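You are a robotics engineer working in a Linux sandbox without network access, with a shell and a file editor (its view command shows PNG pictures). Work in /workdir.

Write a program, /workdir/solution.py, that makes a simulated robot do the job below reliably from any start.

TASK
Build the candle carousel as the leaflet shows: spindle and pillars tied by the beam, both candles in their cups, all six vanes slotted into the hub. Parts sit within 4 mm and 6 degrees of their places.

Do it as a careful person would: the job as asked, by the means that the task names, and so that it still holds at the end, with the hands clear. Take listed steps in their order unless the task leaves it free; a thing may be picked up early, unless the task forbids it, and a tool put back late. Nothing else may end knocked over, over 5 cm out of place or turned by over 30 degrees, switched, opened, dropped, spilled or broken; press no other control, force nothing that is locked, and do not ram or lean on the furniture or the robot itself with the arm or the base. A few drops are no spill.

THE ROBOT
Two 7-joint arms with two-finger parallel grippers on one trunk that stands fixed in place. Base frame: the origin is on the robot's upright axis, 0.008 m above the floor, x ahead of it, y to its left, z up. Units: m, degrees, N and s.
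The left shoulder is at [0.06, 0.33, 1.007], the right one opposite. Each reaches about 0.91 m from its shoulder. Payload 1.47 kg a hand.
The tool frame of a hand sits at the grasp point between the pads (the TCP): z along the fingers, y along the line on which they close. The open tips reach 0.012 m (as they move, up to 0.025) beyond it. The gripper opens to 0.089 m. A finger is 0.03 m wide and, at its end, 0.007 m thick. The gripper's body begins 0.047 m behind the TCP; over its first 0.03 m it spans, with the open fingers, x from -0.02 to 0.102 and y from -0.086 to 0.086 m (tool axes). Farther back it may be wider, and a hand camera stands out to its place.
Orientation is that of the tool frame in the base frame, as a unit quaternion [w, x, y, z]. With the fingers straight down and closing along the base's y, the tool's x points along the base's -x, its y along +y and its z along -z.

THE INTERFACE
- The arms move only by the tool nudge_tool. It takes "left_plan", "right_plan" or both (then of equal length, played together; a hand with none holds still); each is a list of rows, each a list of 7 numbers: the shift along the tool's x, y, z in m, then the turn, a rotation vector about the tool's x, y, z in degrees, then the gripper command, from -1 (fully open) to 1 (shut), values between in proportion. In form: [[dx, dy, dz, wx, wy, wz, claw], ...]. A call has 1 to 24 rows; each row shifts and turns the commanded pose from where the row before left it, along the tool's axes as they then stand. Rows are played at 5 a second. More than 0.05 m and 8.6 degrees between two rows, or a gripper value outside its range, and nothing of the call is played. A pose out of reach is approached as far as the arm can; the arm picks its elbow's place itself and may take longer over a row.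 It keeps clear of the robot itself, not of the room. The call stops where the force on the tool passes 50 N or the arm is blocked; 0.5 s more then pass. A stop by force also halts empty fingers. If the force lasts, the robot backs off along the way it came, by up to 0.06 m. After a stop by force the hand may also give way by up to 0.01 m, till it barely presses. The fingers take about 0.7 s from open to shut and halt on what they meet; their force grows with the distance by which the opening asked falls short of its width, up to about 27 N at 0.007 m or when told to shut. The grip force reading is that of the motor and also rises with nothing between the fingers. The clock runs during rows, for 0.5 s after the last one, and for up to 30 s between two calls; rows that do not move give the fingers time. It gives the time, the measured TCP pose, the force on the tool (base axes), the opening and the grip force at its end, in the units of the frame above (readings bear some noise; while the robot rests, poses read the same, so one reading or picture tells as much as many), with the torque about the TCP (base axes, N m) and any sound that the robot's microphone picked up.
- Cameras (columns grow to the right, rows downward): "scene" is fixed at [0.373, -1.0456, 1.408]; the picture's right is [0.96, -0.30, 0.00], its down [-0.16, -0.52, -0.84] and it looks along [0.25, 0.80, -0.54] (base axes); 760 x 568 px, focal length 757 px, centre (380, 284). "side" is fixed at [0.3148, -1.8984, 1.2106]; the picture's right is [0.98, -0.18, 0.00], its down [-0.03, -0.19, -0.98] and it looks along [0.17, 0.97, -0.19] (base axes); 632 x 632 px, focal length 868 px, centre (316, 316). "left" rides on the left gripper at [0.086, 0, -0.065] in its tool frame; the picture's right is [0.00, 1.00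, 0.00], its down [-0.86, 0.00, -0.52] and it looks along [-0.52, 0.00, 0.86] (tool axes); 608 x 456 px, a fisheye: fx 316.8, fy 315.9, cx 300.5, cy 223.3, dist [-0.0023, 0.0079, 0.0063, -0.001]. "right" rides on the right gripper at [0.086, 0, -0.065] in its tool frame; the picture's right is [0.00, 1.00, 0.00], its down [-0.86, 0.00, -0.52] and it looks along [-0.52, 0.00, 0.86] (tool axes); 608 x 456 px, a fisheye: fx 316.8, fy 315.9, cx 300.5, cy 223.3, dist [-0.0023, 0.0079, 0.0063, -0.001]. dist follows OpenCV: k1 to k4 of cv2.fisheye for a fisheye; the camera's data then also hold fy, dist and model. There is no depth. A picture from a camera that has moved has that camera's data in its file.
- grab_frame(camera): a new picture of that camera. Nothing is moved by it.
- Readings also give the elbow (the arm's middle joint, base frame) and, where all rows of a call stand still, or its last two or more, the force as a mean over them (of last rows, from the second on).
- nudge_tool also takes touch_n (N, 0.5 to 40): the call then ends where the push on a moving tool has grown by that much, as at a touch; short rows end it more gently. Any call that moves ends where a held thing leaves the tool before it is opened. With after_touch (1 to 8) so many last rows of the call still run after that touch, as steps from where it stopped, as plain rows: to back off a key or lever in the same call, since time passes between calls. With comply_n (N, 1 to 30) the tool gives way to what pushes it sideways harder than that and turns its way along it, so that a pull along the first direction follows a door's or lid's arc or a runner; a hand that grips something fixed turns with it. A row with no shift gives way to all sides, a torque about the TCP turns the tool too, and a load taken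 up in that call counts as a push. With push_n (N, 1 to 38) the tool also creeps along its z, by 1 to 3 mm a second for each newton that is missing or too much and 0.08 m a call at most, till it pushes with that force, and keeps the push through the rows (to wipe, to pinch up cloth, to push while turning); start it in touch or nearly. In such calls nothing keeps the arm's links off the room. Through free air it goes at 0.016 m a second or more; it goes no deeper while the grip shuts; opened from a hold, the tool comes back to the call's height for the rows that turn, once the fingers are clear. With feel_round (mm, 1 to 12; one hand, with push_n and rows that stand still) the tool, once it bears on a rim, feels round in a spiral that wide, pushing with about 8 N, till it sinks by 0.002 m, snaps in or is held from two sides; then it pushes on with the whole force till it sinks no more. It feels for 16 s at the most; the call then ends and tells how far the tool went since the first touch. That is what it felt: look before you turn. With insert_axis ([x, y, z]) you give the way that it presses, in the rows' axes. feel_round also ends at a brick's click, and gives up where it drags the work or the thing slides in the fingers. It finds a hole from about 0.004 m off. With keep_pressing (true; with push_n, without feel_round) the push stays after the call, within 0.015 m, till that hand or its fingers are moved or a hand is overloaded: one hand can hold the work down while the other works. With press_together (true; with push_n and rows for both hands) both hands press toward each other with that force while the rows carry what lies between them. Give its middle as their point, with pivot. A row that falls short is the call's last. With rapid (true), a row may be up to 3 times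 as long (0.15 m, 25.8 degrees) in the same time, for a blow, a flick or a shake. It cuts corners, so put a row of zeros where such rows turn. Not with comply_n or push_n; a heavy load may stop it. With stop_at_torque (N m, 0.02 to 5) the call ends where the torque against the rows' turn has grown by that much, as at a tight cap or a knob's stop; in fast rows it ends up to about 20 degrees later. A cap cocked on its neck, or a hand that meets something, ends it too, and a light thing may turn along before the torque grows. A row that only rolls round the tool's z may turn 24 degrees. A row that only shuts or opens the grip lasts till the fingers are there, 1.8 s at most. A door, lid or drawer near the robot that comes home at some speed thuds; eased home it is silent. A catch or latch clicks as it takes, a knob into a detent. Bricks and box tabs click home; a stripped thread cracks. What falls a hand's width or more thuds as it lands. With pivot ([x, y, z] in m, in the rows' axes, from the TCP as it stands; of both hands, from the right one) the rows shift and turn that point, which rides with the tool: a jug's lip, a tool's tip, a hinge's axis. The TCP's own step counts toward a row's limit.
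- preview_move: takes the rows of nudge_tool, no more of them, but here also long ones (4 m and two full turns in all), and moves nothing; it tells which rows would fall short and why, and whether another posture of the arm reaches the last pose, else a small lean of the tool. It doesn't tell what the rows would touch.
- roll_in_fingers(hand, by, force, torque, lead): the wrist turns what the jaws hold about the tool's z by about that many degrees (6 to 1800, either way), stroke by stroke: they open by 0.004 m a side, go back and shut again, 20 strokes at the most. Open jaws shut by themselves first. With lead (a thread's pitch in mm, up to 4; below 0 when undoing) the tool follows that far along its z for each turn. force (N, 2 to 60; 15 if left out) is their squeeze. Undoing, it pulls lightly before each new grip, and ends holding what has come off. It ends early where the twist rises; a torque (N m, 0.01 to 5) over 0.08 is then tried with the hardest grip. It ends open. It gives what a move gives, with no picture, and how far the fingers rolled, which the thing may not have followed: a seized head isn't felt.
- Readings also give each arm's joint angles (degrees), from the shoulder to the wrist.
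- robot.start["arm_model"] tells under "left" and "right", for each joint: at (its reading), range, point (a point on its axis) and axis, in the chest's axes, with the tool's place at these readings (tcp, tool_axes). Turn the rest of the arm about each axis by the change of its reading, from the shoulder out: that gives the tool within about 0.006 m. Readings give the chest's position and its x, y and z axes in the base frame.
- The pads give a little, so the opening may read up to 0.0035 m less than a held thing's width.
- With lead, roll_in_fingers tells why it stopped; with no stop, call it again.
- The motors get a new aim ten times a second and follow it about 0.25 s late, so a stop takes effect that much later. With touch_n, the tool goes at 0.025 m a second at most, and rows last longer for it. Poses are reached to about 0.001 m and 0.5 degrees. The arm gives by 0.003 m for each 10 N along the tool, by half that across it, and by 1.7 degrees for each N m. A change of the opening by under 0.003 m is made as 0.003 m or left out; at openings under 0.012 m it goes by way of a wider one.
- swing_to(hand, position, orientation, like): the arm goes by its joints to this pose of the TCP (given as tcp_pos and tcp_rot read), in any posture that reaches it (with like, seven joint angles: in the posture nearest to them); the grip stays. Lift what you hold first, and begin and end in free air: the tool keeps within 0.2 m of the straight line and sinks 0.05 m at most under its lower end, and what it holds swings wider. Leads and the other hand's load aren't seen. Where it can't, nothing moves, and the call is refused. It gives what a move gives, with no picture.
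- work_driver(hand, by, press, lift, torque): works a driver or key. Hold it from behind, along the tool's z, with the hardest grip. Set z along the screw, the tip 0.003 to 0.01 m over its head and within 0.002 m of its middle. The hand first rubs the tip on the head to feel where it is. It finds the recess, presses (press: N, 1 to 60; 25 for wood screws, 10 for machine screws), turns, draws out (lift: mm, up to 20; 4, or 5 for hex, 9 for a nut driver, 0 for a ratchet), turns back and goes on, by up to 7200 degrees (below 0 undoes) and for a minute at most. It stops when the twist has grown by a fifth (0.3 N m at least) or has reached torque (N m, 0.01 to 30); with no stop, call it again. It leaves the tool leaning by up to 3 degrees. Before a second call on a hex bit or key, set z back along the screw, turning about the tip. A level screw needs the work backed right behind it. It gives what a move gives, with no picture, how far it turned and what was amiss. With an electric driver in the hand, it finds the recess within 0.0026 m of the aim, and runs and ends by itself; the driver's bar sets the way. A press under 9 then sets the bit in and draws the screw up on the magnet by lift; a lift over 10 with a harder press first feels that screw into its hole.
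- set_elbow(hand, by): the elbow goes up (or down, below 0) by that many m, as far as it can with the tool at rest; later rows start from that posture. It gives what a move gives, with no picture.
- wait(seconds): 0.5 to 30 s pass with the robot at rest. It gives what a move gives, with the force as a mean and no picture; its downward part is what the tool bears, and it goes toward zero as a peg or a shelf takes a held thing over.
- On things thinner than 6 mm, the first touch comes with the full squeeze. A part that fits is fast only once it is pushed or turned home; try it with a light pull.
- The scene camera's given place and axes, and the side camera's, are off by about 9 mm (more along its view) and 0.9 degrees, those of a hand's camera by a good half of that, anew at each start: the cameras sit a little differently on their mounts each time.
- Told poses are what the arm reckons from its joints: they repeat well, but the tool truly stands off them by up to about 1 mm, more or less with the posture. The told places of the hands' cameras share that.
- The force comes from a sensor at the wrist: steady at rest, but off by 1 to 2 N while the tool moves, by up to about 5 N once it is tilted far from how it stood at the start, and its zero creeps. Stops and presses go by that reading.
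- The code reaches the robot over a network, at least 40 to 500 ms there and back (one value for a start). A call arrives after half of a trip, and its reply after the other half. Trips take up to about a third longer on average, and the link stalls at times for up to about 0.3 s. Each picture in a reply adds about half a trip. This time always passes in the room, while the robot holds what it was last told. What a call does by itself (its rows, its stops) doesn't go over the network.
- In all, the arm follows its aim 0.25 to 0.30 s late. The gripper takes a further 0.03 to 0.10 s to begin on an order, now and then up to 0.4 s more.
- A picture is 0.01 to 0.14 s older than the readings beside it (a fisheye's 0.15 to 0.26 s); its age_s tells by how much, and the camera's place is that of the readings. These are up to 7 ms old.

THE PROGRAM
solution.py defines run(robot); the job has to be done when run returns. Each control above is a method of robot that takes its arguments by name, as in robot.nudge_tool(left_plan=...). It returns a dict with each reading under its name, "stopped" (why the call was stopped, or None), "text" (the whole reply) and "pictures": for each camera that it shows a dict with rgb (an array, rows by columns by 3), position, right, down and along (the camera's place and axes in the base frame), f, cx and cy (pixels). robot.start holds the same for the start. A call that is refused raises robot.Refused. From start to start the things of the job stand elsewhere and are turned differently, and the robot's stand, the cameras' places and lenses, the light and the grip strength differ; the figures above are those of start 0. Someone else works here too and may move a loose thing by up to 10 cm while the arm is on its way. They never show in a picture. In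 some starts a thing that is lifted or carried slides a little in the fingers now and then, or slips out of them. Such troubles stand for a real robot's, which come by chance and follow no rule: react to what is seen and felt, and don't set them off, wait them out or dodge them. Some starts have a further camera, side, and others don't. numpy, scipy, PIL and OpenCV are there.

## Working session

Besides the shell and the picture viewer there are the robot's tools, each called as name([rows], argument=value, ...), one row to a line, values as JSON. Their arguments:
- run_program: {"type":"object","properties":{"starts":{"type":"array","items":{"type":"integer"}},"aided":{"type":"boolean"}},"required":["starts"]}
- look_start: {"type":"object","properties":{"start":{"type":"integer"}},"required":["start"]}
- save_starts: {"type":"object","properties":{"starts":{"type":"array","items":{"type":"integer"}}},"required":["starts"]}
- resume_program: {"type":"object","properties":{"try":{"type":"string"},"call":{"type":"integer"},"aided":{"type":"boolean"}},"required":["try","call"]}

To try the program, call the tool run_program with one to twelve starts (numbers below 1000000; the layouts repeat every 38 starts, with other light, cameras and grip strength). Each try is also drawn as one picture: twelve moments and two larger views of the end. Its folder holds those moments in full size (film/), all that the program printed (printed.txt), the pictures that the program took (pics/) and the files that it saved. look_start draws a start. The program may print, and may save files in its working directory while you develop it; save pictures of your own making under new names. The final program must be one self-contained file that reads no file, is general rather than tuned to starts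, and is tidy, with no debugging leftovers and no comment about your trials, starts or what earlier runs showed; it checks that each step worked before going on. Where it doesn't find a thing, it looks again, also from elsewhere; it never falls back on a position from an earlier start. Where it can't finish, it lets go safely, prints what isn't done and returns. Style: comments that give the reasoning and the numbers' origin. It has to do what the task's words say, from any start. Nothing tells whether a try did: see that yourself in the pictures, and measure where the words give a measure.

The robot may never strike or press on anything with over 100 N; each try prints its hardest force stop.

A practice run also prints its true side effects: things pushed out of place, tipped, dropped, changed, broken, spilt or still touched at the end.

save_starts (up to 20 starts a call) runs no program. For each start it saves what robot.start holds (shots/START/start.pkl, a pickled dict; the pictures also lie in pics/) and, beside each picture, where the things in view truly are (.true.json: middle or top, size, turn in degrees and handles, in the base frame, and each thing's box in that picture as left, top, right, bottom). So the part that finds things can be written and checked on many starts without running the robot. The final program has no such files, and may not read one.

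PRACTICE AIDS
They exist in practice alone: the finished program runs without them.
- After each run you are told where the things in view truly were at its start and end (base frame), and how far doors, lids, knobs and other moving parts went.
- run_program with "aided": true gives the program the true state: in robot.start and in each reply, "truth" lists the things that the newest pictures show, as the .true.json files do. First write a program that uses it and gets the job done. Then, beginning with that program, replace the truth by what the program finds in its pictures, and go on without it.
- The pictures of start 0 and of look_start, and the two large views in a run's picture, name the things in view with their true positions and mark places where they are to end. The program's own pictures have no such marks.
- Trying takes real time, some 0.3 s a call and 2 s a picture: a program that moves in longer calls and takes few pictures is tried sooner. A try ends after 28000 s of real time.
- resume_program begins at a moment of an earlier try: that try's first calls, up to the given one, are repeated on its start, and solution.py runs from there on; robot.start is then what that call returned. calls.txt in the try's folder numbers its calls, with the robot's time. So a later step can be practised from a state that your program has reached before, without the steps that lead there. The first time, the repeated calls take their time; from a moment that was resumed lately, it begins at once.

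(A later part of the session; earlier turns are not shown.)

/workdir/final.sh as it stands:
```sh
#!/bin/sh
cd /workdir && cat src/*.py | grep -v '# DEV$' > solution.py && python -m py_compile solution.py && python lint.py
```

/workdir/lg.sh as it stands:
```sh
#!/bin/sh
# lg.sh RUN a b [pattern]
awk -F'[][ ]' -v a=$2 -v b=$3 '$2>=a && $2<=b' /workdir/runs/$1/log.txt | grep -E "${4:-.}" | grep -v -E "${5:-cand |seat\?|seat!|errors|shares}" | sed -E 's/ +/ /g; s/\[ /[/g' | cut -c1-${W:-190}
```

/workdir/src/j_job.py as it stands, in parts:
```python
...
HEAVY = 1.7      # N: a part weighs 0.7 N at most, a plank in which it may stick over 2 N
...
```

```bash
cd /workdir && ./lg.sh 041_start146 588 603 'TURN|pre-grasp|gap|turned|MISHAP|measured|STOP'; echo; ./lg.sh 041_start152 385 440 'TURN|pre-grasp|gap|turned|MISHAP|measured|STOP|PLAN'; echo;  ./lg.sh 041_start154 222 260 'PLAN|pre-grasp|gap|MISHAP|STOP|SURVEY'; echo; W=420 ./lg.sh 041_start147 325 365 'PLAN|pre-grasp|gap|MISHAP|STOP|SURVEY'
```

```text
[588 1198s] measured hub ['0.67 40', '0.94 48'] [-0.38 0.05 0.31 -2.98 2.03 -0.05] 
[588 1198s] measured vane ['0.88 61', '0.92 57'] [-0.21 0.01 0.32 0.92 3.27 0.19] 
[588 1198s] TURN right 1.62 50 -130
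[594 1217s] measured hub ['0.92 71'] [-0.49 0.24 0.17 -2.78 3.04 -0.05] 
[594 1217s] pre-grasp vane 0.92 [-0.07 -0.03 0.05 -2.05 0.01 0.13]
[596 1223s] gap 12.1 [0. -0.6 -0.9]
[601 1237s] turned stopped in row 6 (right hand): the force on the tool changed by as much as was asked; the commanded pose now lies on the row's line, as far along as the tool got [-1. -0.1
[603 1240s] MISHAP vane 6 of 6 stopped in row 6 (right hand): the force on the tool changed by as much as was asked; the commanded pose now lies on the row's line, as far along as the tool g

[390 676s] measured hub ['0.94 105'] [0.03 -0.34 0.28 3.27 0.4 0.39] 
[390 676s] pre-grasp vane 0.94 [0.06 -0.19 0.65 -0.96 0.06 0.22]
[392 681s] gap 11.799999999999999 [0. 0.8 0.6]
[394 686s] turned stopped in row 1 (right hand): the force on the tool changed by as much as was asked; the commanded pose now lies on the row's line, as far along as the tool got [0.1 0.5 0
[396 689s] MISHAP vane 3 of 6 stopped in row 1 (right hand): the force on the tool changed by as much as was asked; the commanded pose now lies on the row's line, as far along as the tool go
[428 732s] TURN left 0.21 35 -15
[433 755s] measured hub ['0.95 72'] [-0.16 0.99 -0.14 -2.35 -1.45 -0.1 ] 
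[433 755s] pre-grasp vane 0.95 [0.69 -0.29 -0.59 1.05 0.04 -0.3 ]
[435 760s] gap 11.799999999999999 [-0.8 0.8 0.2]
[436 763s] turned None [-0.5 0.6 0. ] [-0. 0. 0.]
[440 767s] measured hub ['0.96 82'] [-0.4 0.32 -0.01 -3.2 -0.55 -0.07] 
[440 767s] TURN left 0.2 35 -15

[227 412s] pre-grasp beam 0.96 [-0.2 -0.36 0.17 0. 0. -0.05]
[229 417s] gap 0.0 [0. -0.1 0.1]
[230 418s] MISHAP beam 1 of 1 the fingers shut to 0.0 mm on the beam

[329 627s] PLAN hub right 0.26 20 [18. 15. 3. 143. 27. 2. -31.] True [22. 26. 0. 88. 1. 47. -2.]
[336 641s] pre-grasp hub 0.85 [-0.42 -0.15 -0.42 -0. -0. 0.02]
[337 644s] MISHAP hub 1 of 1 the fingers met something on their way to the hub
```

View /workdir/runs/041_start146/film.png

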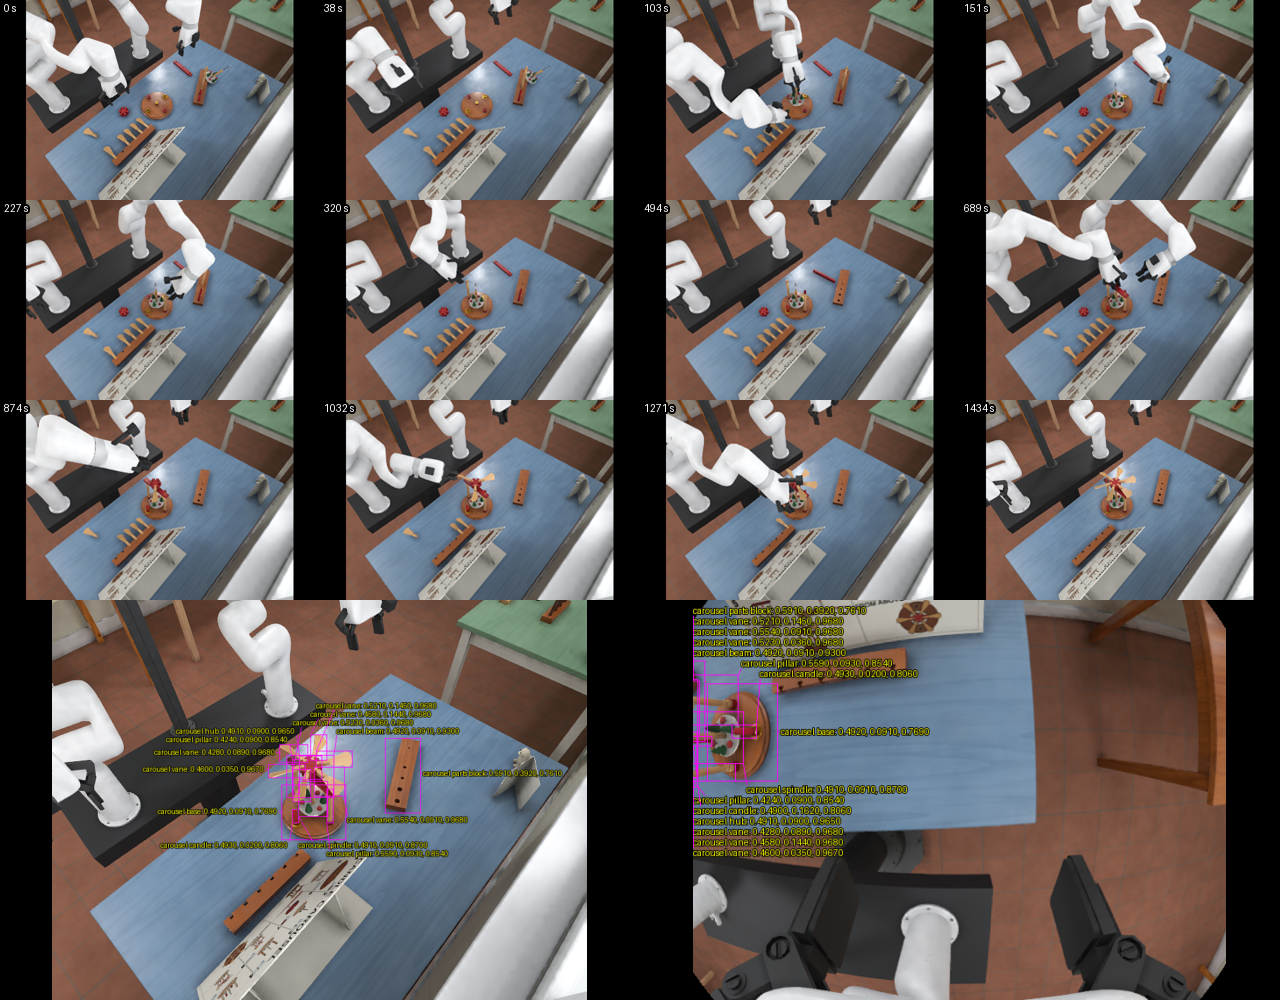

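```bash
cd /workdir && ./final.sh && cp solution.py old/final_042.py && grep -n -i -E 'DEV|log\(|snap\(|start [0-9]|trial' solution.py; wc solution.py; sed -n 1,45p solution.py
```

```text
unused globals ['run']
unused attrs set()
probes default never overridden count
unused def run
waypoints default never overridden count
vantage default never overridden distances
free_spots default never overridden count
lines 2392 long []
282:    logs = np.log(cv2.GaussianBlur(rgb.astype(np.float32), (0, 0), 0.7) + 6)
  2392  15143 122292 solution.py
"""Builds the candle carousel in the leaflet's order: spindle, pillars, candles, beam, hub, vanes.

Every part has a small model. The hand cameras find the parts by their paint, and then fit the
models' edges to the pictures. The joints have less play than the arms have error, so one hand
holds each part just over its seat while the other looks at it from two sides; it is lowered by
touch, and let go only when it both feels and looks home. Whatever goes amiss (a part that was
moved, has slid or has fallen) ends the step; the table is then looked over anew, and the work
goes on from what is found there.
"""

import collections
import contextlib
import functools
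import itertools

import cv2
import numpy as np
from scipy.linalg import block_diag
from scipy.sparse.csgraph import dijkstra
from scipy.spatial import cKDTree
from scipy.spatial.distance import cdist
from scipy.spatial.transform import Rotation

MM = 0.001
X, Y, Z = np.eye(3)


# ======================================================================================
# Poses: 4 x 4 matrices, metres and degrees
# ======================================================================================

def shift(x=0.0, y=0.0, z=0.0):
    pose = np.eye(4)
    pose[:3, 3] = x, y, z
    return pose


def turn(axis, degrees):
    pose = np.eye(4)
    pose[:3, :3] = cv2.Rodrigues(np.radians(degrees) * np.asarray(axis, float))[0]
    return pose


def frame(origin, z_axis, x_hint):
    """The pose at origin with that z axis, and its x axis as near to x_hint as can be."""
```

run_program(starts=[158,159,160,161,162,163,164,165,166,167,168,169])

```text
start 158: the program ran to its end; ended at 1382 s after 666 calls; force stops 0; side effects: none; picture: runs/042_start158/film.png
truly, at the start (base frame, m): carousel base middle [0.412, 0.004, 0.763], turned 157.0 degrees; carousel spindle middle [0.767, 0.309, 0.844], turned 38.0 degrees; carousel pillar middle [0.714, 0.186, 0.837], turned -10.0 degrees; carousel candle middle [0.699, 0.098, 0.785], turned -10.0 degrees; carousel pillar middle [0.707, 0.142, 0.837], turned -10.0 degrees; carousel candle middle [0.691, 0.053, 0.785], turned -10.0 degrees; carousel beam middle [0.531, 0.26, 0.75], turned 44.0 degrees; carousel hub middle [0.36, -0.305, 0.755], turned -31.0 degrees; carousel vane middle [0.613, -0.227, 0.762], turned 156.0 degrees; carousel vane middle [0.594, -0.269, 0.762], turned 156.0 degrees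; carousel vane middle [0.576, -0.311, 0.762], turned 156.0 degrees; carousel vane middle [0.557, -0.353, 0.762], turned 156.0 degrees; carousel vane middle [0.539, -0.395, 0.762], turned 156.0 degrees; carousel vane middle [0.411, -0.545, 0.751], turned 64.0 degrees; vane rail middle [0.619, -0.355, 0.757], turned 156.0 degrees; carousel parts block middle [0.712, 0.172, 0.755], turned -100.0 degrees
truly, at the end (base frame, m): carousel base middle [0.412, 0.004, 0.763], turned 157.0 degrees; carousel spindle middle [0.413, 0.004, 0.864], turned 4.0 degrees; carousel pillar middle [0.35, 0.03, 0.848], turned -107.0 degrees; carousel candle middle [0.439, 0.07, 0.8], turned 118.0 degrees; carousel pillar middle [0.475, -0.022, 0.848], turned 56.0 degrees; carousel candle middle [0.385, -0.062, 0.8], turned -2.0 degrees; carousel beam middle [0.413, 0.004, 0.924], turned -23.0 degrees; carousel hub middle [0.414, 0.005, 0.959], turned 156.0 degrees; carousel vane middle [0.408, 0.067, 0.962], turned 96.0 degrees; carousel vane middle [0.363, -0.032, 0.963], turned -144.0 degrees; carousel vane middle [0.357, 0.03, 0.963], turned 156.0 degrees; carousel vane middle [0.42, -0.058, 0.962], turned -85.0 degrees; carousel vane middle [0.465, 0.041, 0.961], turned 36.0 degrees; carousel vane middle [0.471, -0.022, 0.961], turned -25.0 degrees
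The carousel is built.

start 159: the program ran to its end; ended at 1222 s after 688 calls; force stops 0; side effects: none; picture: runs/042_start159/film.png
truly, at the start (base frame, m): carousel base middle [0.561, 0.059, 0.764], turned -95.0 degrees; carousel spindle middle [0.609, 0.498, 0.845], turned -116.0 degrees; carousel pillar middle [0.685, 0.388, 0.838], turned 14.0 degrees; carousel candle middle [0.707, 0.3, 0.786], turned 14.0 degrees; carousel pillar middle [0.696, 0.344, 0.838], turned 14.0 degrees; carousel candle middle [0.718, 0.257, 0.786], turned 14.0 degrees; carousel beam middle [0.522, 0.312, 0.751], turned 131.0 degrees; carousel hub middle [0.348, -0.077, 0.756], turned 60.0 degrees; carousel vane middle [0.494, -0.08, 0.752], turned -4.0 degrees; carousel vane middle [0.55, -0.168, 0.763], turned 171.0 degrees; carousel vane middle [0.542, -0.213, 0.763], turned 171.0 degrees; carousel vane middle [0.535, -0.259, 0.763], turned 171.0 degrees; carousel vane middle [0.528, -0.304, 0.763], turned 171.0 degrees; carousel vane middle [0.439, -0.439, 0.752], turned -128.0 degrees; vane rail middle [0.595, -0.245, 0.758], turned 171.0 degrees
truly, at the end (base frame, m): carousel base middle [0.561, 0.059, 0.764], turned -95.0 degrees; carousel spindle middle [0.56, 0.059, 0.865], turned -171.0 degrees; carousel pillar middle [0.567, 0.126, 0.849], turned 84.0 degrees; carousel candle middle [0.49, 0.065, 0.801], turned -5.0 degrees; carousel pillar middle [0.554, -0.009, 0.849], turned 84.0 degrees; carousel candle middle [0.631, 0.052, 0.801], turned 144.0 degrees; carousel beam middle [0.56, 0.058, 0.925], turned 84.0 degrees; carousel hub middle [0.559, 0.059, 0.96], turned -156.0 degrees; carousel vane middle [0.553, -0.004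, 0.963], turned -96.0 degrees; carousel vane middle [0.617, 0.084, 0.963], turned 24.0 degrees; carousel vane middle [0.502, 0.033, 0.962], turned -156.0 degrees; carousel vane middle [0.611, 0.022, 0.963], turned -36.0 degrees; carousel vane middle [0.566, 0.121, 0.963], turned 84.0 degrees; carousel vane middle [0.508, 0.095, 0.963], turned 144.0 degrees
The carousel is built.

start 160: the program ran to its end; ended at 1716 s after 987 calls; force stops 0; side effects: none; picture: runs/042_start160/film.png
truly, at the start (base frame, m): carousel base middle [0.552, 0.048, 0.755], turned -160.0 degrees; carousel spindle middle [0.723, 0.435, 0.824], turned -34.0 degrees; carousel pillar middle [0.629, 0.363, 0.829], turned -7.0 degrees; carousel candle middle [0.618, 0.274, 0.777], turned -7.0 degrees; carousel pillar middle [0.624, 0.318, 0.829], turned -7.0 degrees; carousel candle middle [0.613, 0.229, 0.777], turned -7.0 degrees; carousel beam middle [0.398, 0.307, 0.743], turned -86.0 degrees; carousel hub middle [0.487, -0.225, 0.747], turned -167.0 degrees; carousel vane middle [0.576, -0.122, 0.755], turned -173.0 degrees; carousel vane middle [0.582, -0.167, 0.755], turned -173.0 degrees; carousel vane middle [0.587, -0.213, 0.755], turned -173.0 degrees; carousel vane middle [0.593, -0.259, 0.755], turned -173.0 degrees; carousel vane middle [0.479, -0.321, 0.743], turned -31.0 degrees; carousel vane middle [0.506, -0.456, 0.743], turned -154.0 degrees; carousel parts block middle [0.627, 0.348, 0.748], turned -97.0 degrees; vane rail middle [0.647, -0.229, 0.749], turned -173.0 degrees
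truly, at the end (base frame, m): carousel base middle [0.552, 0.048, 0.755], turned -160.0 degrees; carousel spindle middle [0.552, 0.049, 0.856], turned -35.0 degrees; carousel pillar middle [0.616, 0.071, 0.84], turned -33.0 degrees; carousel candle middle [0.576, -0.019, 0.792], turned -123.0 degrees; carousel pillar middle [0.488, 0.025, 0.84], turned -50.0 degrees; carousel candle middle [0.528, 0.115, 0.792], turned -31.0 degrees; carousel beam middle [0.553, 0.048, 0.917], turned -160.0 degrees; carousel hub middle [0.552, 0.049, 0.951], turned -160.0 degrees; carousel vane middle [0.611, 0.07, 0.955], turned 20.0 degrees; carousel vane middle [0.563, 0.11, 0.955], turned 80.0 degrees; carousel vane middle [0.493, 0.027, 0.954], turned -160.0 degrees; carousel vane middle [0.6, 0.008, 0.955], turned -40.0 degrees; carousel vane middle [0.541, -0.013, 0.954], turned -100.0 degrees; carousel vane middle [0.503, 0.089, 0.955], turned 140.0 degrees
The carousel is built.

start 161: the program ran to its end; ended at 1427 s after 799 calls; force stops 0; side effects: none; picture: runs/042_start161/film.png
truly, at the start (base frame, m): carousel base middle [0.584, 0.079, 0.75], turned -123.0 degrees; carousel spindle middle [0.731, 0.36, 0.831], turned 33.0 degrees; carousel pillar middle [0.569, 0.421, 0.824], turned 0.0 degrees; carousel candle middle [0.57, 0.331, 0.772], turned 0.0 degrees; carousel pillar middle [0.57, 0.376, 0.824], turned 0.0 degrees; carousel candle middle [0.57, 0.286, 0.772], turned 0.0 degrees; carousel beam middle [0.425, 0.447, 0.737], turned 61.0 degrees; carousel hub middle [0.41, -0.188, 0.742], turned 103.0 degrees; carousel vane middle [0.665, -0.094, 0.749], turned 173.0 degrees; carousel vane middle [0.659, -0.14, 0.749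], turned 173.0 degrees; carousel vane middle [0.654, -0.186, 0.749], turned 173.0 degrees; carousel vane middle [0.649, -0.231, 0.749], turned 173.0 degrees; carousel vane middle [0.53, -0.372, 0.737], turned 113.0 degrees; carousel vane middle [0.6, -0.332, 0.737], turned -87.0 degrees; carousel parts block middle [0.57, 0.406, 0.742], turned -90.0 degrees; vane rail middle [0.708, -0.215, 0.744], turned 173.0 degrees
truly, at the end (base frame, m): carousel base middle [0.584, 0.079, 0.75], turned -123.0 degrees; carousel spindle middle [0.585, 0.078, 0.851], turned -17.0 degrees; carousel pillar middle [0.548, 0.021, 0.835], turned -48.0 degrees; carousel candle middle [0.644, 0.04, 0.787], turned -3.0 degrees; carousel pillar middle [0.621, 0.136, 0.835], turned 159.0 degrees; carousel candle middle [0.524, 0.117, 0.787], turned -32.0 degrees; carousel beam middle [0.585, 0.078, 0.911], turned -123.0 degrees; carousel hub middle [0.585, 0.077, 0.946], turned -63.0 degrees; carousel vane middle [0.648, 0.073, 0.949], turned -3.0 degrees; carousel vane middle [0.551, 0.024, 0.948], turned -123.0 degrees; carousel vane middle [0.619, 0.13, 0.949], turned 57.0 degrees; carousel vane middle [0.522, 0.08, 0.949], turned 177.0 degrees; carousel vane middle [0.613, 0.021, 0.948], turned -63.0 degrees; carousel vane middle [0.556, 0.133, 0.949], turned 117.0 degrees; carousel parts block middle [0.569, 0.405, 0.742], turned -90.0 degrees
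The carousel is built.

start 162: the program ran to its end; ended at 1237 s after 692 calls; force stops 0; side effects: none; picture: runs/042_start162/film.png
truly, at the start (base frame, m): carousel base middle [0.696, 0.015, 0.759], turned 91.0 degrees; carousel spindle middle [0.911, 0.432, 0.84], turned -9.0 degrees; carousel pillar middle [0.748, 0.308, 0.833], turned 0.0 degrees; carousel candle middle [0.748, 0.218, 0.781], turned 0.0 degrees; carousel pillar middle [0.748, 0.263, 0.833], turned 0.0 degrees; carousel candle middle [0.748, 0.173, 0.781], turned 0.0 degrees; carousel beam middle [0.587, 0.3, 0.747], turned 168.0 degrees; carousel hub middle [0.573, -0.205, 0.751], turned -73.0 degrees; carousel vane middle [0.716, -0.182, 0.758], turned -180.0 degrees; carousel vane middle [0.716, -0.228, 0.758], turned -180.0 degrees; carousel vane middle [0.716, -0.274, 0.758], turned -180.0 degrees; carousel vane middle [0.717, -0.32, 0.758], turned -180.0 degrees; carousel vane middle [0.717, -0.366, 0.758], turned -180.0 degrees; carousel vane middle [0.592, -0.419, 0.747], turned 57.0 degrees; carousel parts block middle [0.748, 0.293, 0.752], turned -90.0 degrees; vane rail middle [0.773, -0.296, 0.753], turned -180.0 degrees
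truly, at the end (base frame, m): carousel base middle [0.696, 0.015, 0.759], turned 91.0 degrees; carousel spindle middle [0.697, 0.016, 0.86], turned 27.0 degrees; carousel pillar middle [0.698, -0.053, 0.844], turned 76.0 degrees; carousel candle middle [0.625, 0.013, 0.796], turned -13.0 degrees; carousel pillar middle [0.695, 0.083, 0.844], turned -26.0 degrees; carousel candle middle [0.767, 0.016, 0.796], turned -89.0 degrees; carousel beam middle [0.696, 0.016, 0.921], turned 91.0 degrees; carousel hub middle [0.697, 0.017, 0.955], turned 151.0 degrees; carousel vane middle [0.696, 0.08, 0.958], turned 91.0 degrees; carousel vane middle [0.752, -0.014, 0.959], turned -29.0 degrees; carousel vane middle [0.698, -0.046, 0.959], turned -89.0 degrees; carousel vane middle [0.751, 0.049, 0.958], turned 31.0 degrees; carousel vane middle [0.642, 0.048, 0.958], turned 151.0 degrees; carousel vane middle [0.643, -0.015, 0.959], turned -149.0 degrees
The carousel is built.

start 163: the program ran to its end; ended at 1338 s after 715 calls; force stops 0; side effects: none; picture: runs/042_start163/film.png
truly, at the start (base frame, m): carousel base middle [0.581, -0.04, 0.754], turned -81.0 degrees; carousel spindle middle [0.42, 0.43, 0.835], turned 5.0 degrees; carousel pillar middle [0.656, 0.249, 0.828], turned -8.0 degrees; carousel candle middle [0.643, 0.16, 0.776], turned -8.0 degrees; carousel pillar middle [0.65, 0.205, 0.828], turned -8.0 degrees; carousel candle middle [0.637, 0.116, 0.776], turned -8.0 degrees; carousel beam middle [0.412, 0.192, 0.742], turned 178.0 degrees; carousel hub middle [0.472, -0.228, 0.746], turned -84.0 degrees; carousel vane middle [0.603, -0.221, 0.753], turned 169.0 degrees; carousel vane middle [0.594, -0.266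, 0.753], turned 169.0 degrees; carousel vane middle [0.586, -0.312, 0.753], turned 169.0 degrees; carousel vane middle [0.577, -0.357, 0.753], turned 169.0 degrees; carousel vane middle [0.568, -0.402, 0.753], turned 169.0 degrees; carousel vane middle [0.375, -0.47, 0.742], turned 147.0 degrees; carousel parts block middle [0.654, 0.235, 0.747], turned -98.0 degrees; vane rail middle [0.637, -0.345, 0.748], turned 169.0 degrees
truly, at the end (base frame, m): carousel base middle [0.582, -0.039, 0.754], turned -81.0 degrees; carousel spindle middle [0.581, -0.04, 0.855], turned -129.0 degrees; carousel pillar middle [0.571, 0.028, 0.839], turned -29.0 degrees; carousel candle middle [0.511, -0.05, 0.791], turned -29.0 degrees; carousel pillar middle [0.592, -0.107, 0.839], turned -51.0 degrees; carousel candle middle [0.652, -0.029, 0.791], turned -135.0 degrees; carousel beam middle [0.582, -0.04, 0.916], turned 99.0 degrees; carousel hub middle [0.581, -0.042, 0.95], turned 39.0 degrees; carousel vane middle [0.639, -0.065, 0.953], turned -21.0 degrees; carousel vane middle [0.522, -0.019, 0.953], turned 159.0 degrees; carousel vane middle [0.532, -0.081, 0.953], turned -141.0 degrees; carousel vane middle [0.59, -0.104, 0.953], turned -81.0 degrees; carousel vane middle [0.63, -0.002, 0.954], turned 39.0 degrees; carousel vane middle [0.571, 0.021, 0.954], turned 99.0 degrees
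vane 6 of 6: the vane slipped out of the left hand
The carousel is built.

start 164: the program ran to its end; ended at 1315 s after 766 calls; force stops 0; side effects: none; picture: runs/042_start164/film.png
truly, at the start (base frame, m): carousel base middle [0.669, -0.158, 0.757], turned -14.0 degrees; carousel spindle middle [0.572, 0.322, 0.838], turned -78.0 degrees; carousel pillar middle [0.712, 0.157, 0.831], turned -20.0 degrees; carousel candle middle [0.681, 0.073, 0.779], turned -20.0 degrees; carousel pillar middle [0.697, 0.115, 0.831], turned -20.0 degrees; carousel candle middle [0.666, 0.03, 0.779], turned -20.0 degrees; carousel beam middle [0.536, 0.197, 0.745], turned -19.0 degrees; carousel hub middle [0.444, -0.258, 0.749], turned 47.0 degrees; carousel vane middle [0.63, -0.338, 0.756], turned 171.0 degrees; carousel vane middle [0.623, -0.383, 0.756], turned 171.0 degrees; carousel vane middle [0.616, -0.429, 0.756], turned 171.0 degrees; carousel vane middle [0.609, -0.474, 0.756], turned 171.0 degrees; carousel vane middle [0.602, -0.52, 0.756], turned 171.0 degrees; carousel vane middle [0.419, -0.582, 0.745], turned -33.0 degrees; vane rail middle [0.669, -0.46, 0.751], turned 171.0 degrees
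truly, at the end (base frame, m): carousel base middle [0.669, -0.158, 0.757], turned -14.0 degrees; carousel spindle middle [0.669, -0.158, 0.858], turned 140.0 degrees; carousel pillar middle [0.603, -0.141, 0.842], turned -49.0 degrees; carousel candle middle [0.651, -0.227, 0.794], turned -33.0 degrees; carousel pillar middle [0.735, -0.175, 0.842], turned 12.0 degrees; carousel candle middle [0.687, -0.09, 0.794], turned -108.0 degrees; carousel beam middle [0.67, -0.158, 0.919], turned -14.0 degrees; carousel hub middle [0.669, -0.157, 0.953], turned -135.0 degrees; carousel vane middle [0.608, -0.141, 0.956], turned 165.0 degrees; carousel vane middle [0.714, -0.113, 0.956], turned 45.0 degrees; carousel vane middle [0.685, -0.218, 0.957], turned -75.0 degrees; carousel vane middle [0.73, -0.174, 0.956], turned -15.0 degrees; carousel vane middle [0.653, -0.097, 0.956], turned 105.0 degrees; carousel vane middle [0.624, -0.202, 0.957], turned -135.0 degrees
The carousel is built.

start 165: the program ran to its end; ended at 1262 s after 703 calls; force stops 0; side effects: none; picture: runs/042_start165/film.png
truly, at the start (base frame, m): carousel base middle [0.466, 0.084, 0.763], turned -173.0 degrees; carousel spindle middle [0.627, 0.511, 0.844], turned -119.0 degrees; carousel pillar middle [0.646, 0.394, 0.837], turned -11.0 degrees; carousel candle middle [0.629, 0.306, 0.785], turned -11.0 degrees; carousel pillar middle [0.637, 0.35, 0.837], turned -11.0 degrees; carousel candle middle [0.62, 0.261, 0.785], turned -11.0 degrees; carousel beam middle [0.446, 0.348, 0.751], turned -3.0 degrees; carousel hub middle [0.383, -0.182, 0.755], turned 34.0 degrees; carousel vane middle [0.509, -0.104, 0.762], turned -166.0 degrees; carousel vane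 middle [0.52, -0.148, 0.762], turned -166.0 degrees; carousel vane middle [0.532, -0.193, 0.762], turned -166.0 degrees; carousel vane middle [0.543, -0.237, 0.762], turned -166.0 degrees; carousel vane middle [0.555, -0.282, 0.762], turned -166.0 degrees; carousel vane middle [0.39, -0.28, 0.751], turned 13.0 degrees; vane rail middle [0.593, -0.201, 0.757], turned -166.0 degrees; candle carousel leaflet middle [0.804, -0.168, 0.877], turned -103.0 degrees
truly, at the end (base frame, m): carousel base middle [0.466, 0.084, 0.763], turned -173.0 degrees; carousel spindle middle [0.466, 0.084, 0.864], turned 174.0 degrees; carousel pillar middle [0.534, 0.092, 0.848], turned -34.0 degrees; carousel candle middle [0.474, 0.013, 0.8], turned 71.0 degrees; carousel pillar middle [0.399, 0.076, 0.848], turned 40.0 degrees; carousel candle middle [0.457, 0.154, 0.8], turned -64.0 degrees; carousel beam middle [0.467, 0.084, 0.925], turned 7.0 degrees; carousel hub middle [0.466, 0.084, 0.959], turned 127.0 degrees; carousel vane middle [0.503, 0.034, 0.962], turned -53.0 degrees; carousel vane middle [0.428, 0.134, 0.962], turned 127.0 degrees; carousel vane middle [0.441, 0.026, 0.962], turned -113.0 degrees; carousel vane middle [0.528, 0.092, 0.962], turned 7.0 degrees; carousel vane middle [0.49, 0.142, 0.962], turned 67.0 degrees; carousel vane middle [0.403, 0.077, 0.962], turned -173.0 degrees
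hub 1 of 1: the hub is not where it was
The carousel is built.

start 166: the program ran to its end; ended at 1290 s after 745 calls; force stops 0; side effects: none; picture: runs/042_start166/film.png
truly, at the start (base frame, m): carousel base middle [0.642, 0.041, 0.752], turned -9.0 degrees; carousel spindle middle [0.782, 0.465, 0.833], turned 25.0 degrees; carousel pillar middle [0.697, 0.381, 0.826], turned -21.0 degrees; carousel candle middle [0.665, 0.297, 0.774], turned -21.0 degrees; carousel pillar middle [0.681, 0.339, 0.826], turned -21.0 degrees; carousel candle middle [0.649, 0.255, 0.774], turned -21.0 degrees; carousel beam middle [0.526, 0.368, 0.74], turned -152.0 degrees; carousel hub middle [0.446, 0.005, 0.744], turned 170.0 degrees; carousel vane middle [0.432, -0.086, 0.74], turned 170.0 degrees; carousel vane middle [0.626, -0.153, 0.751], turned 174.0 degrees; carousel vane middle [0.622, -0.199, 0.751], turned 174.0 degrees; carousel vane middle [0.504, -0.198, 0.74], turned 55.0 degrees; carousel vane middle [0.613, -0.291, 0.751], turned 174.0 degrees; carousel vane middle [0.515, -0.416, 0.74], turned 40.0 degrees; vane rail middle [0.676, -0.228, 0.746], turned 174.0 degrees
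truly, at the end (base frame, m): carousel base middle [0.642, 0.041, 0.752], turned -9.0 degrees; carousel spindle middle [0.642, 0.041, 0.853], turned -57.0 degrees; carousel pillar middle [0.709, 0.031, 0.837], turned -29.0 degrees; carousel candle middle [0.631, -0.029, 0.789], turned 30.0 degrees; carousel pillar middle [0.575, 0.052, 0.837], turned -44.0 degrees; carousel candle middle [0.653, 0.111, 0.789], turned -41.0 degrees; carousel beam middle [0.642, 0.041, 0.914], turned 171.0 degrees; carousel hub middle [0.641, 0.04, 0.948], turned -71.0 degrees; carousel vane middle [0.703, 0.028, 0.952], turned -11.0 degrees; carousel vane middle [0.682, 0.087, 0.952], turned 49.0 degrees; carousel vane middle [0.579, 0.052, 0.951], turned 169.0 degrees; carousel vane middle [0.6, -0.008, 0.951], turned -131.0 degrees; carousel vane middle [0.662, -0.02, 0.951], turned -71.0 degrees; carousel vane middle [0.621, 0.099, 0.952], turned 109.0 degrees
The carousel is built.

start 167: the program ran to its end; ended at 1036 s after 612 calls; force stops 0; side effects: none; picture: runs/042_start167/film.png
truly, at the start (base frame, m): carousel base middle [0.421, 0.067, 0.763], turned 2.0 degrees; carousel spindle middle [0.392, 0.396, 0.844], turned -26.0 degrees; carousel pillar middle [0.635, 0.28, 0.837], turned 33.0 degrees; carousel candle middle [0.683, 0.205, 0.785], turned 33.0 degrees; carousel pillar middle [0.659, 0.243, 0.837], turned 33.0 degrees; carousel candle middle [0.707, 0.167, 0.785], turned 33.0 degrees; carousel beam middle [0.443, 0.239, 0.751], turned 170.0 degrees; carousel hub middle [0.404, -0.124, 0.755], turned -126.0 degrees; carousel vane middle [0.599, -0.102, 0.751], turned -142.0 degrees; carousel vane middle [0.631, -0.253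, 0.762], turned 165.0 degrees; carousel vane middle [0.62, -0.298, 0.762], turned 165.0 degrees; carousel vane middle [0.608, -0.342, 0.762], turned 165.0 degrees; carousel vane middle [0.596, -0.387, 0.762], turned 165.0 degrees; carousel vane middle [0.538, -0.499, 0.751], turned -109.0 degrees; vane rail middle [0.669, -0.335, 0.757], turned 165.0 degrees
truly, at the end (base frame, m): carousel base middle [0.421, 0.067, 0.763], turned 2.0 degrees; carousel spindle middle [0.422, 0.066, 0.864], turned -45.0 degrees; carousel pillar middle [0.489, 0.069, 0.848], turned -11.0 degrees; carousel candle middle [0.423, -0.005, 0.8], turned 64.0 degrees; carousel pillar middle [0.353, 0.065, 0.848], turned -56.0 degrees; carousel candle middle [0.419, 0.138, 0.8], turned 35.0 degrees; carousel beam middle [0.421, 0.067, 0.925], turned -178.0 degrees; carousel hub middle [0.423, 0.066, 0.959], turned 60.0 degrees; carousel vane middle [0.391, 0.012, 0.962], turned -120.0 degrees; carousel vane middle [0.391, 0.121, 0.963], turned 120.0 degrees; carousel vane middle [0.36, 0.066, 0.963], turned -180.0 degrees; carousel vane middle [0.454, 0.121, 0.962], turned 60.0 degrees; carousel vane middle [0.454, 0.012, 0.962], turned -60.0 degrees; carousel vane middle [0.486, 0.066, 0.962], turned 0.0 degrees
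The carousel is built.

start 168: the program ran to its end; ended at 1138 s after 662 calls; force stops 0; side effects: none; picture: runs/042_start168/film.png
truly, at the start (base frame, m): carousel base middle [0.61, 0.137, 0.768], turned 19.0 degrees; carousel spindle middle [0.682, 0.581, 0.849], turned -139.0 degrees; carousel pillar middle [0.623, 0.438, 0.842], turned -3.0 degrees; carousel candle middle [0.618, 0.349, 0.79], turned -3.0 degrees; carousel pillar middle [0.621, 0.394, 0.842], turned -3.0 degrees; carousel candle middle [0.616, 0.304, 0.79], turned -3.0 degrees; carousel beam middle [0.456, 0.441, 0.755], turned 162.0 degrees; carousel hub middle [0.515, -0.21, 0.76], turned -6.0 degrees; carousel vane middle [0.468, -0.088, 0.755], turned 104.0 degrees; carousel vane middle [0.643, -0.063, 0.767], turned 178.0 degrees; carousel vane middle [0.642, -0.109, 0.767], turned 178.0 degrees; carousel vane middle [0.64, -0.155, 0.767], turned 178.0 degrees; carousel vane middle [0.639, -0.201, 0.767], turned 178.0 degrees; carousel vane middle [0.626, -0.297, 0.755], turned 86.0 degrees; carousel parts block middle [0.622, 0.423, 0.76], turned -93.0 degrees; vane rail middle [0.698, -0.134, 0.762], turned 178.0 degrees
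truly, at the end (base frame, m): carousel base middle [0.61, 0.137, 0.768], turned 19.0 degrees; carousel spindle middle [0.61, 0.137, 0.869], turned 178.0 degrees; carousel pillar middle [0.674, 0.159, 0.853], turned -14.0 degrees; carousel candle middle [0.633, 0.069, 0.805], turned 76.0 degrees; carousel pillar middle [0.545, 0.114, 0.853], turned -29.0 degrees; carousel candle middle [0.586, 0.204, 0.805], turned -30.0 degrees; carousel beam middle [0.61, 0.137, 0.929], turned -161.0 degrees; carousel hub middle [0.61, 0.137, 0.964], turned -159.0 degrees; carousel vane middle [0.619, 0.199, 0.967], turned 81.0 degrees; carousel vane middle [0.601, 0.075, 0.967], turned -99.0 degrees; carousel vane middle [0.561, 0.176, 0.967], turned 141.0 degrees; carousel vane middle [0.659, 0.098, 0.967], turned -39.0 degrees; carousel vane middle [0.551, 0.114, 0.967], turned -159.0 degrees; carousel vane middle [0.669, 0.16, 0.967], turned 21.0 degrees
beam 1 of 1: the fingers shut to 0.0 mm on the beam
The carousel is built.

start 169: the program ran to its end; ended at 1371 s after 646 calls; force stops 0; side effects: none; picture: runs/042_start169/film.png
truly, at the start (base frame, m): carousel base middle [0.421, -0.051, 0.752], turned -7.0 degrees; carousel spindle middle [0.694, 0.373, 0.833], turned -70.0 degrees; carousel pillar middle [0.728, 0.109, 0.826], turned -21.0 degrees; carousel candle middle [0.696, 0.025, 0.774], turned -21.0 degrees; carousel pillar middle [0.712, 0.067, 0.826], turned -21.0 degrees; carousel candle middle [0.68, -0.017, 0.774], turned -21.0 degrees; carousel beam middle [0.543, 0.209, 0.74], turned 111.0 degrees; carousel hub middle [0.384, -0.372, 0.744], turned 71.0 degrees; carousel vane middle [0.562, -0.144, 0.74], turned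 -102.0 degrees; carousel vane middle [0.351, -0.261, 0.74], turned -153.0 degrees; carousel vane middle [0.546, -0.371, 0.751], turned 177.0 degrees; carousel vane middle [0.544, -0.417, 0.751], turned 177.0 degrees; carousel vane middle [0.542, -0.463, 0.751], turned 177.0 degrees; carousel vane middle [0.389, -0.567, 0.74], turned -110.0 degrees; vane rail middle [0.602, -0.397, 0.746], turned 177.0 degrees; candle carousel leaflet middle [0.759, -0.494, 0.866], turned -88.0 degrees
truly, at the end (base frame, m): carousel base middle [0.421, -0.051, 0.752], turned -7.0 degrees; carousel spindle middle [0.421, -0.051, 0.853], turned -126.0 degrees; carousel pillar middle [0.354, -0.042, 0.837], turned 31.0 degrees; carousel candle middle [0.412, -0.121, 0.789], turned 48.0 degrees; carousel pillar middle [0.489, -0.059, 0.837], turned 48.0 degrees; carousel candle middle [0.43, 0.02, 0.789], turned 108.0 degrees; carousel beam middle [0.421, -0.05, 0.914], turned 173.0 degrees; carousel hub middle [0.421, -0.051, 0.948], turned -7.0 degrees; carousel vane middle [0.358, -0.042, 0.951], turned 173.0 degrees; carousel vane middle [0.445, -0.109, 0.952], turned -67.0 degrees; carousel vane middle [0.483, -0.059, 0.952], turned -7.0 degrees; carousel vane middle [0.397, 0.008, 0.951], turned 113.0 degrees; carousel vane middle [0.382, -0.101, 0.951], turned -127.0 degrees; carousel vane middle [0.459, -0.001, 0.952], turned 53.0 degrees
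The carousel is built.
```

```bash
cd /workdir
ls runs/042_start163/film; python - <<'E'
import cv2,glob,numpy as np
ims=[]
for s in range(158,170):
    f=sorted(glob.glob(f'/workdir/runs/042_start{s}/film/*'))
    f=[x for x in f if 'end' not in x] or f
    im=cv2.imread(f[11] if len(f)>11 else f[-1]); h,w=im.shape[:2]
    im=cv2.resize(im[int(h*.18):int(h*.82), int(w*.2):int(w*.8)],(400,320)); cv2.putText(im,str(s),(5,20),0,.7,(0,255,255),2); ims.append(im)
cv2.imwrite('/workdir/m.jpg',np.vstack([np.hstack(ims[i:i+4]) for i in (0,4,8)]))
E
```

```text
00_0s.png
01_36s.png
02_90s.png
03_137s.png
04_203s.png
05_300s.png
06_470s.png
07_646s.png
08_847s.png
09_992s.png
10_1161s.png
11_1338s.png
```

View /workdir/m.jpg

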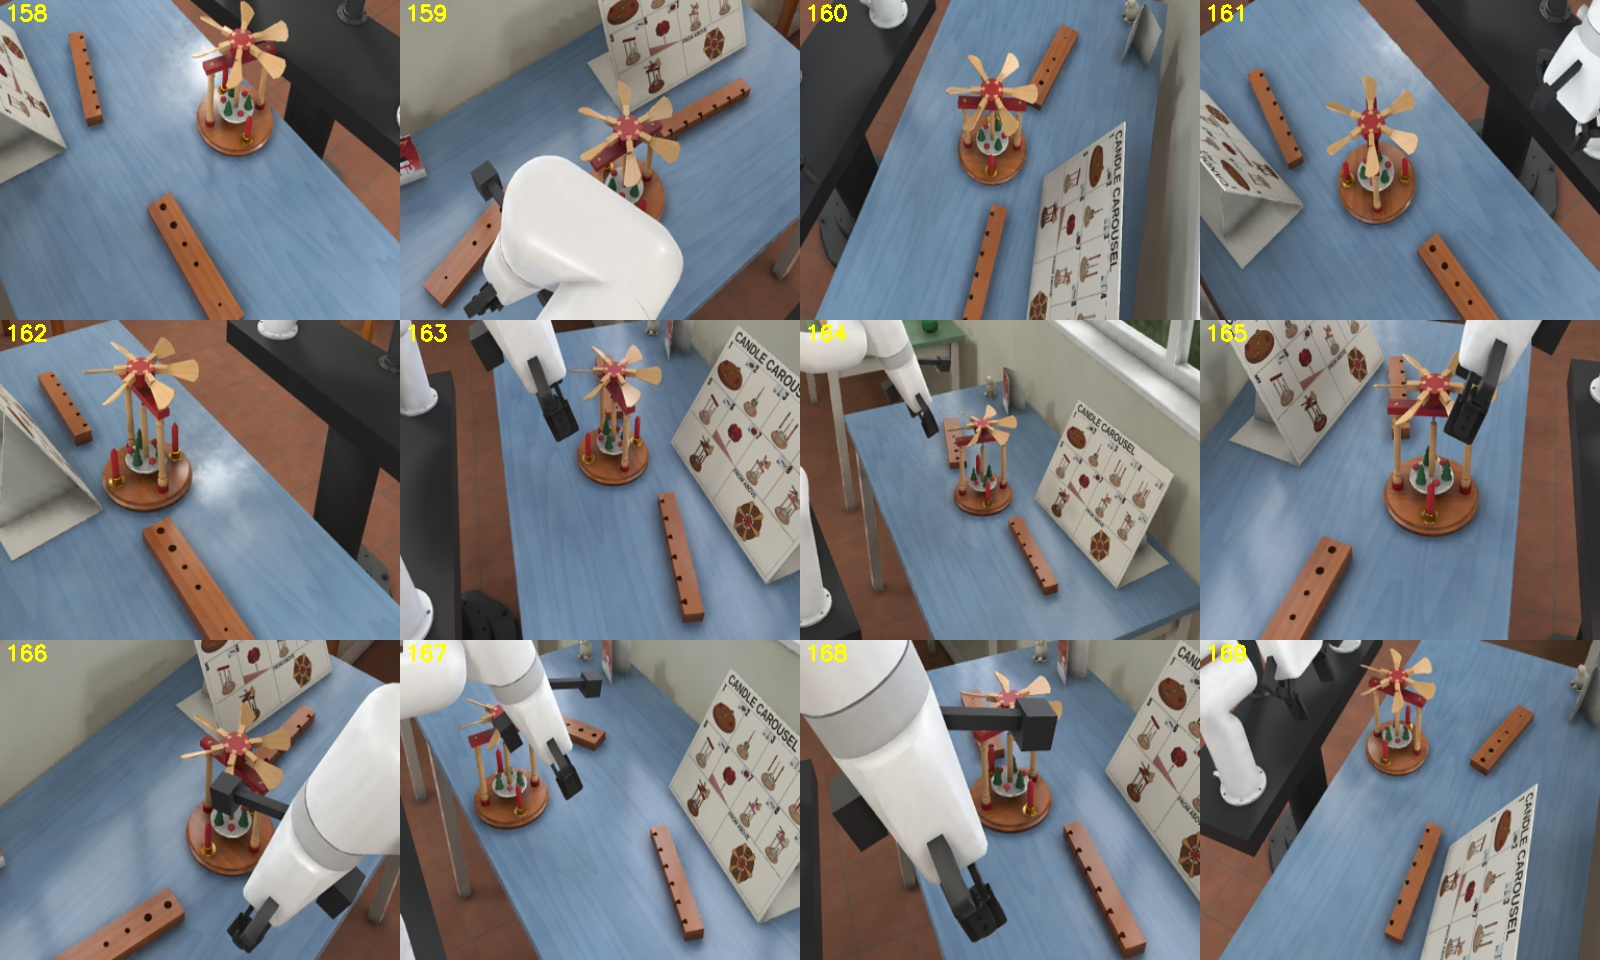

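```bash
cd /workdir && python - <<'E'
import cv2,glob,numpy as np
ims=[]
for s in (168,165):
  for f in sorted(glob.glob(f'/workdir/runs/042_start{s}/film/*'))[4:8]:
    im=cv2.resize(cv2.imread(f),(480,360)); cv2.putText(im,f'{s} '+f.split('/')[-1],(5,20),0,.6,(0,255,255),2); ims.append(im)
cv2.imwrite('/workdir/m.jpg',np.vstack([np.hstack(ims[i:i+4]) for i in (0,4)]))
E
ls runs/042_start168/pics | grep -v json | sed -n 40,75p | tr '\n' ' '
```

```text
210_right.png 214_left.png 215_right.png 233_left.png 245_right.png 251_right.png 253_left.png 257_left.png 258_right.png 264_right.png 269_right.png 271_left.png 275_left.png 276_right.png 284_left.png 293_left.png 298_left.png 302_left.png 308_right.png 312_right.png 316_right.png 323_left.png 337_right.png 344_right.png 346_left.png 351_left.png 352_right.png 358_right.png 364_right.png 366_left.png 371_right.png 374_right.png 376_left.png 380_left.png 381_right.png 385_left.png 
```

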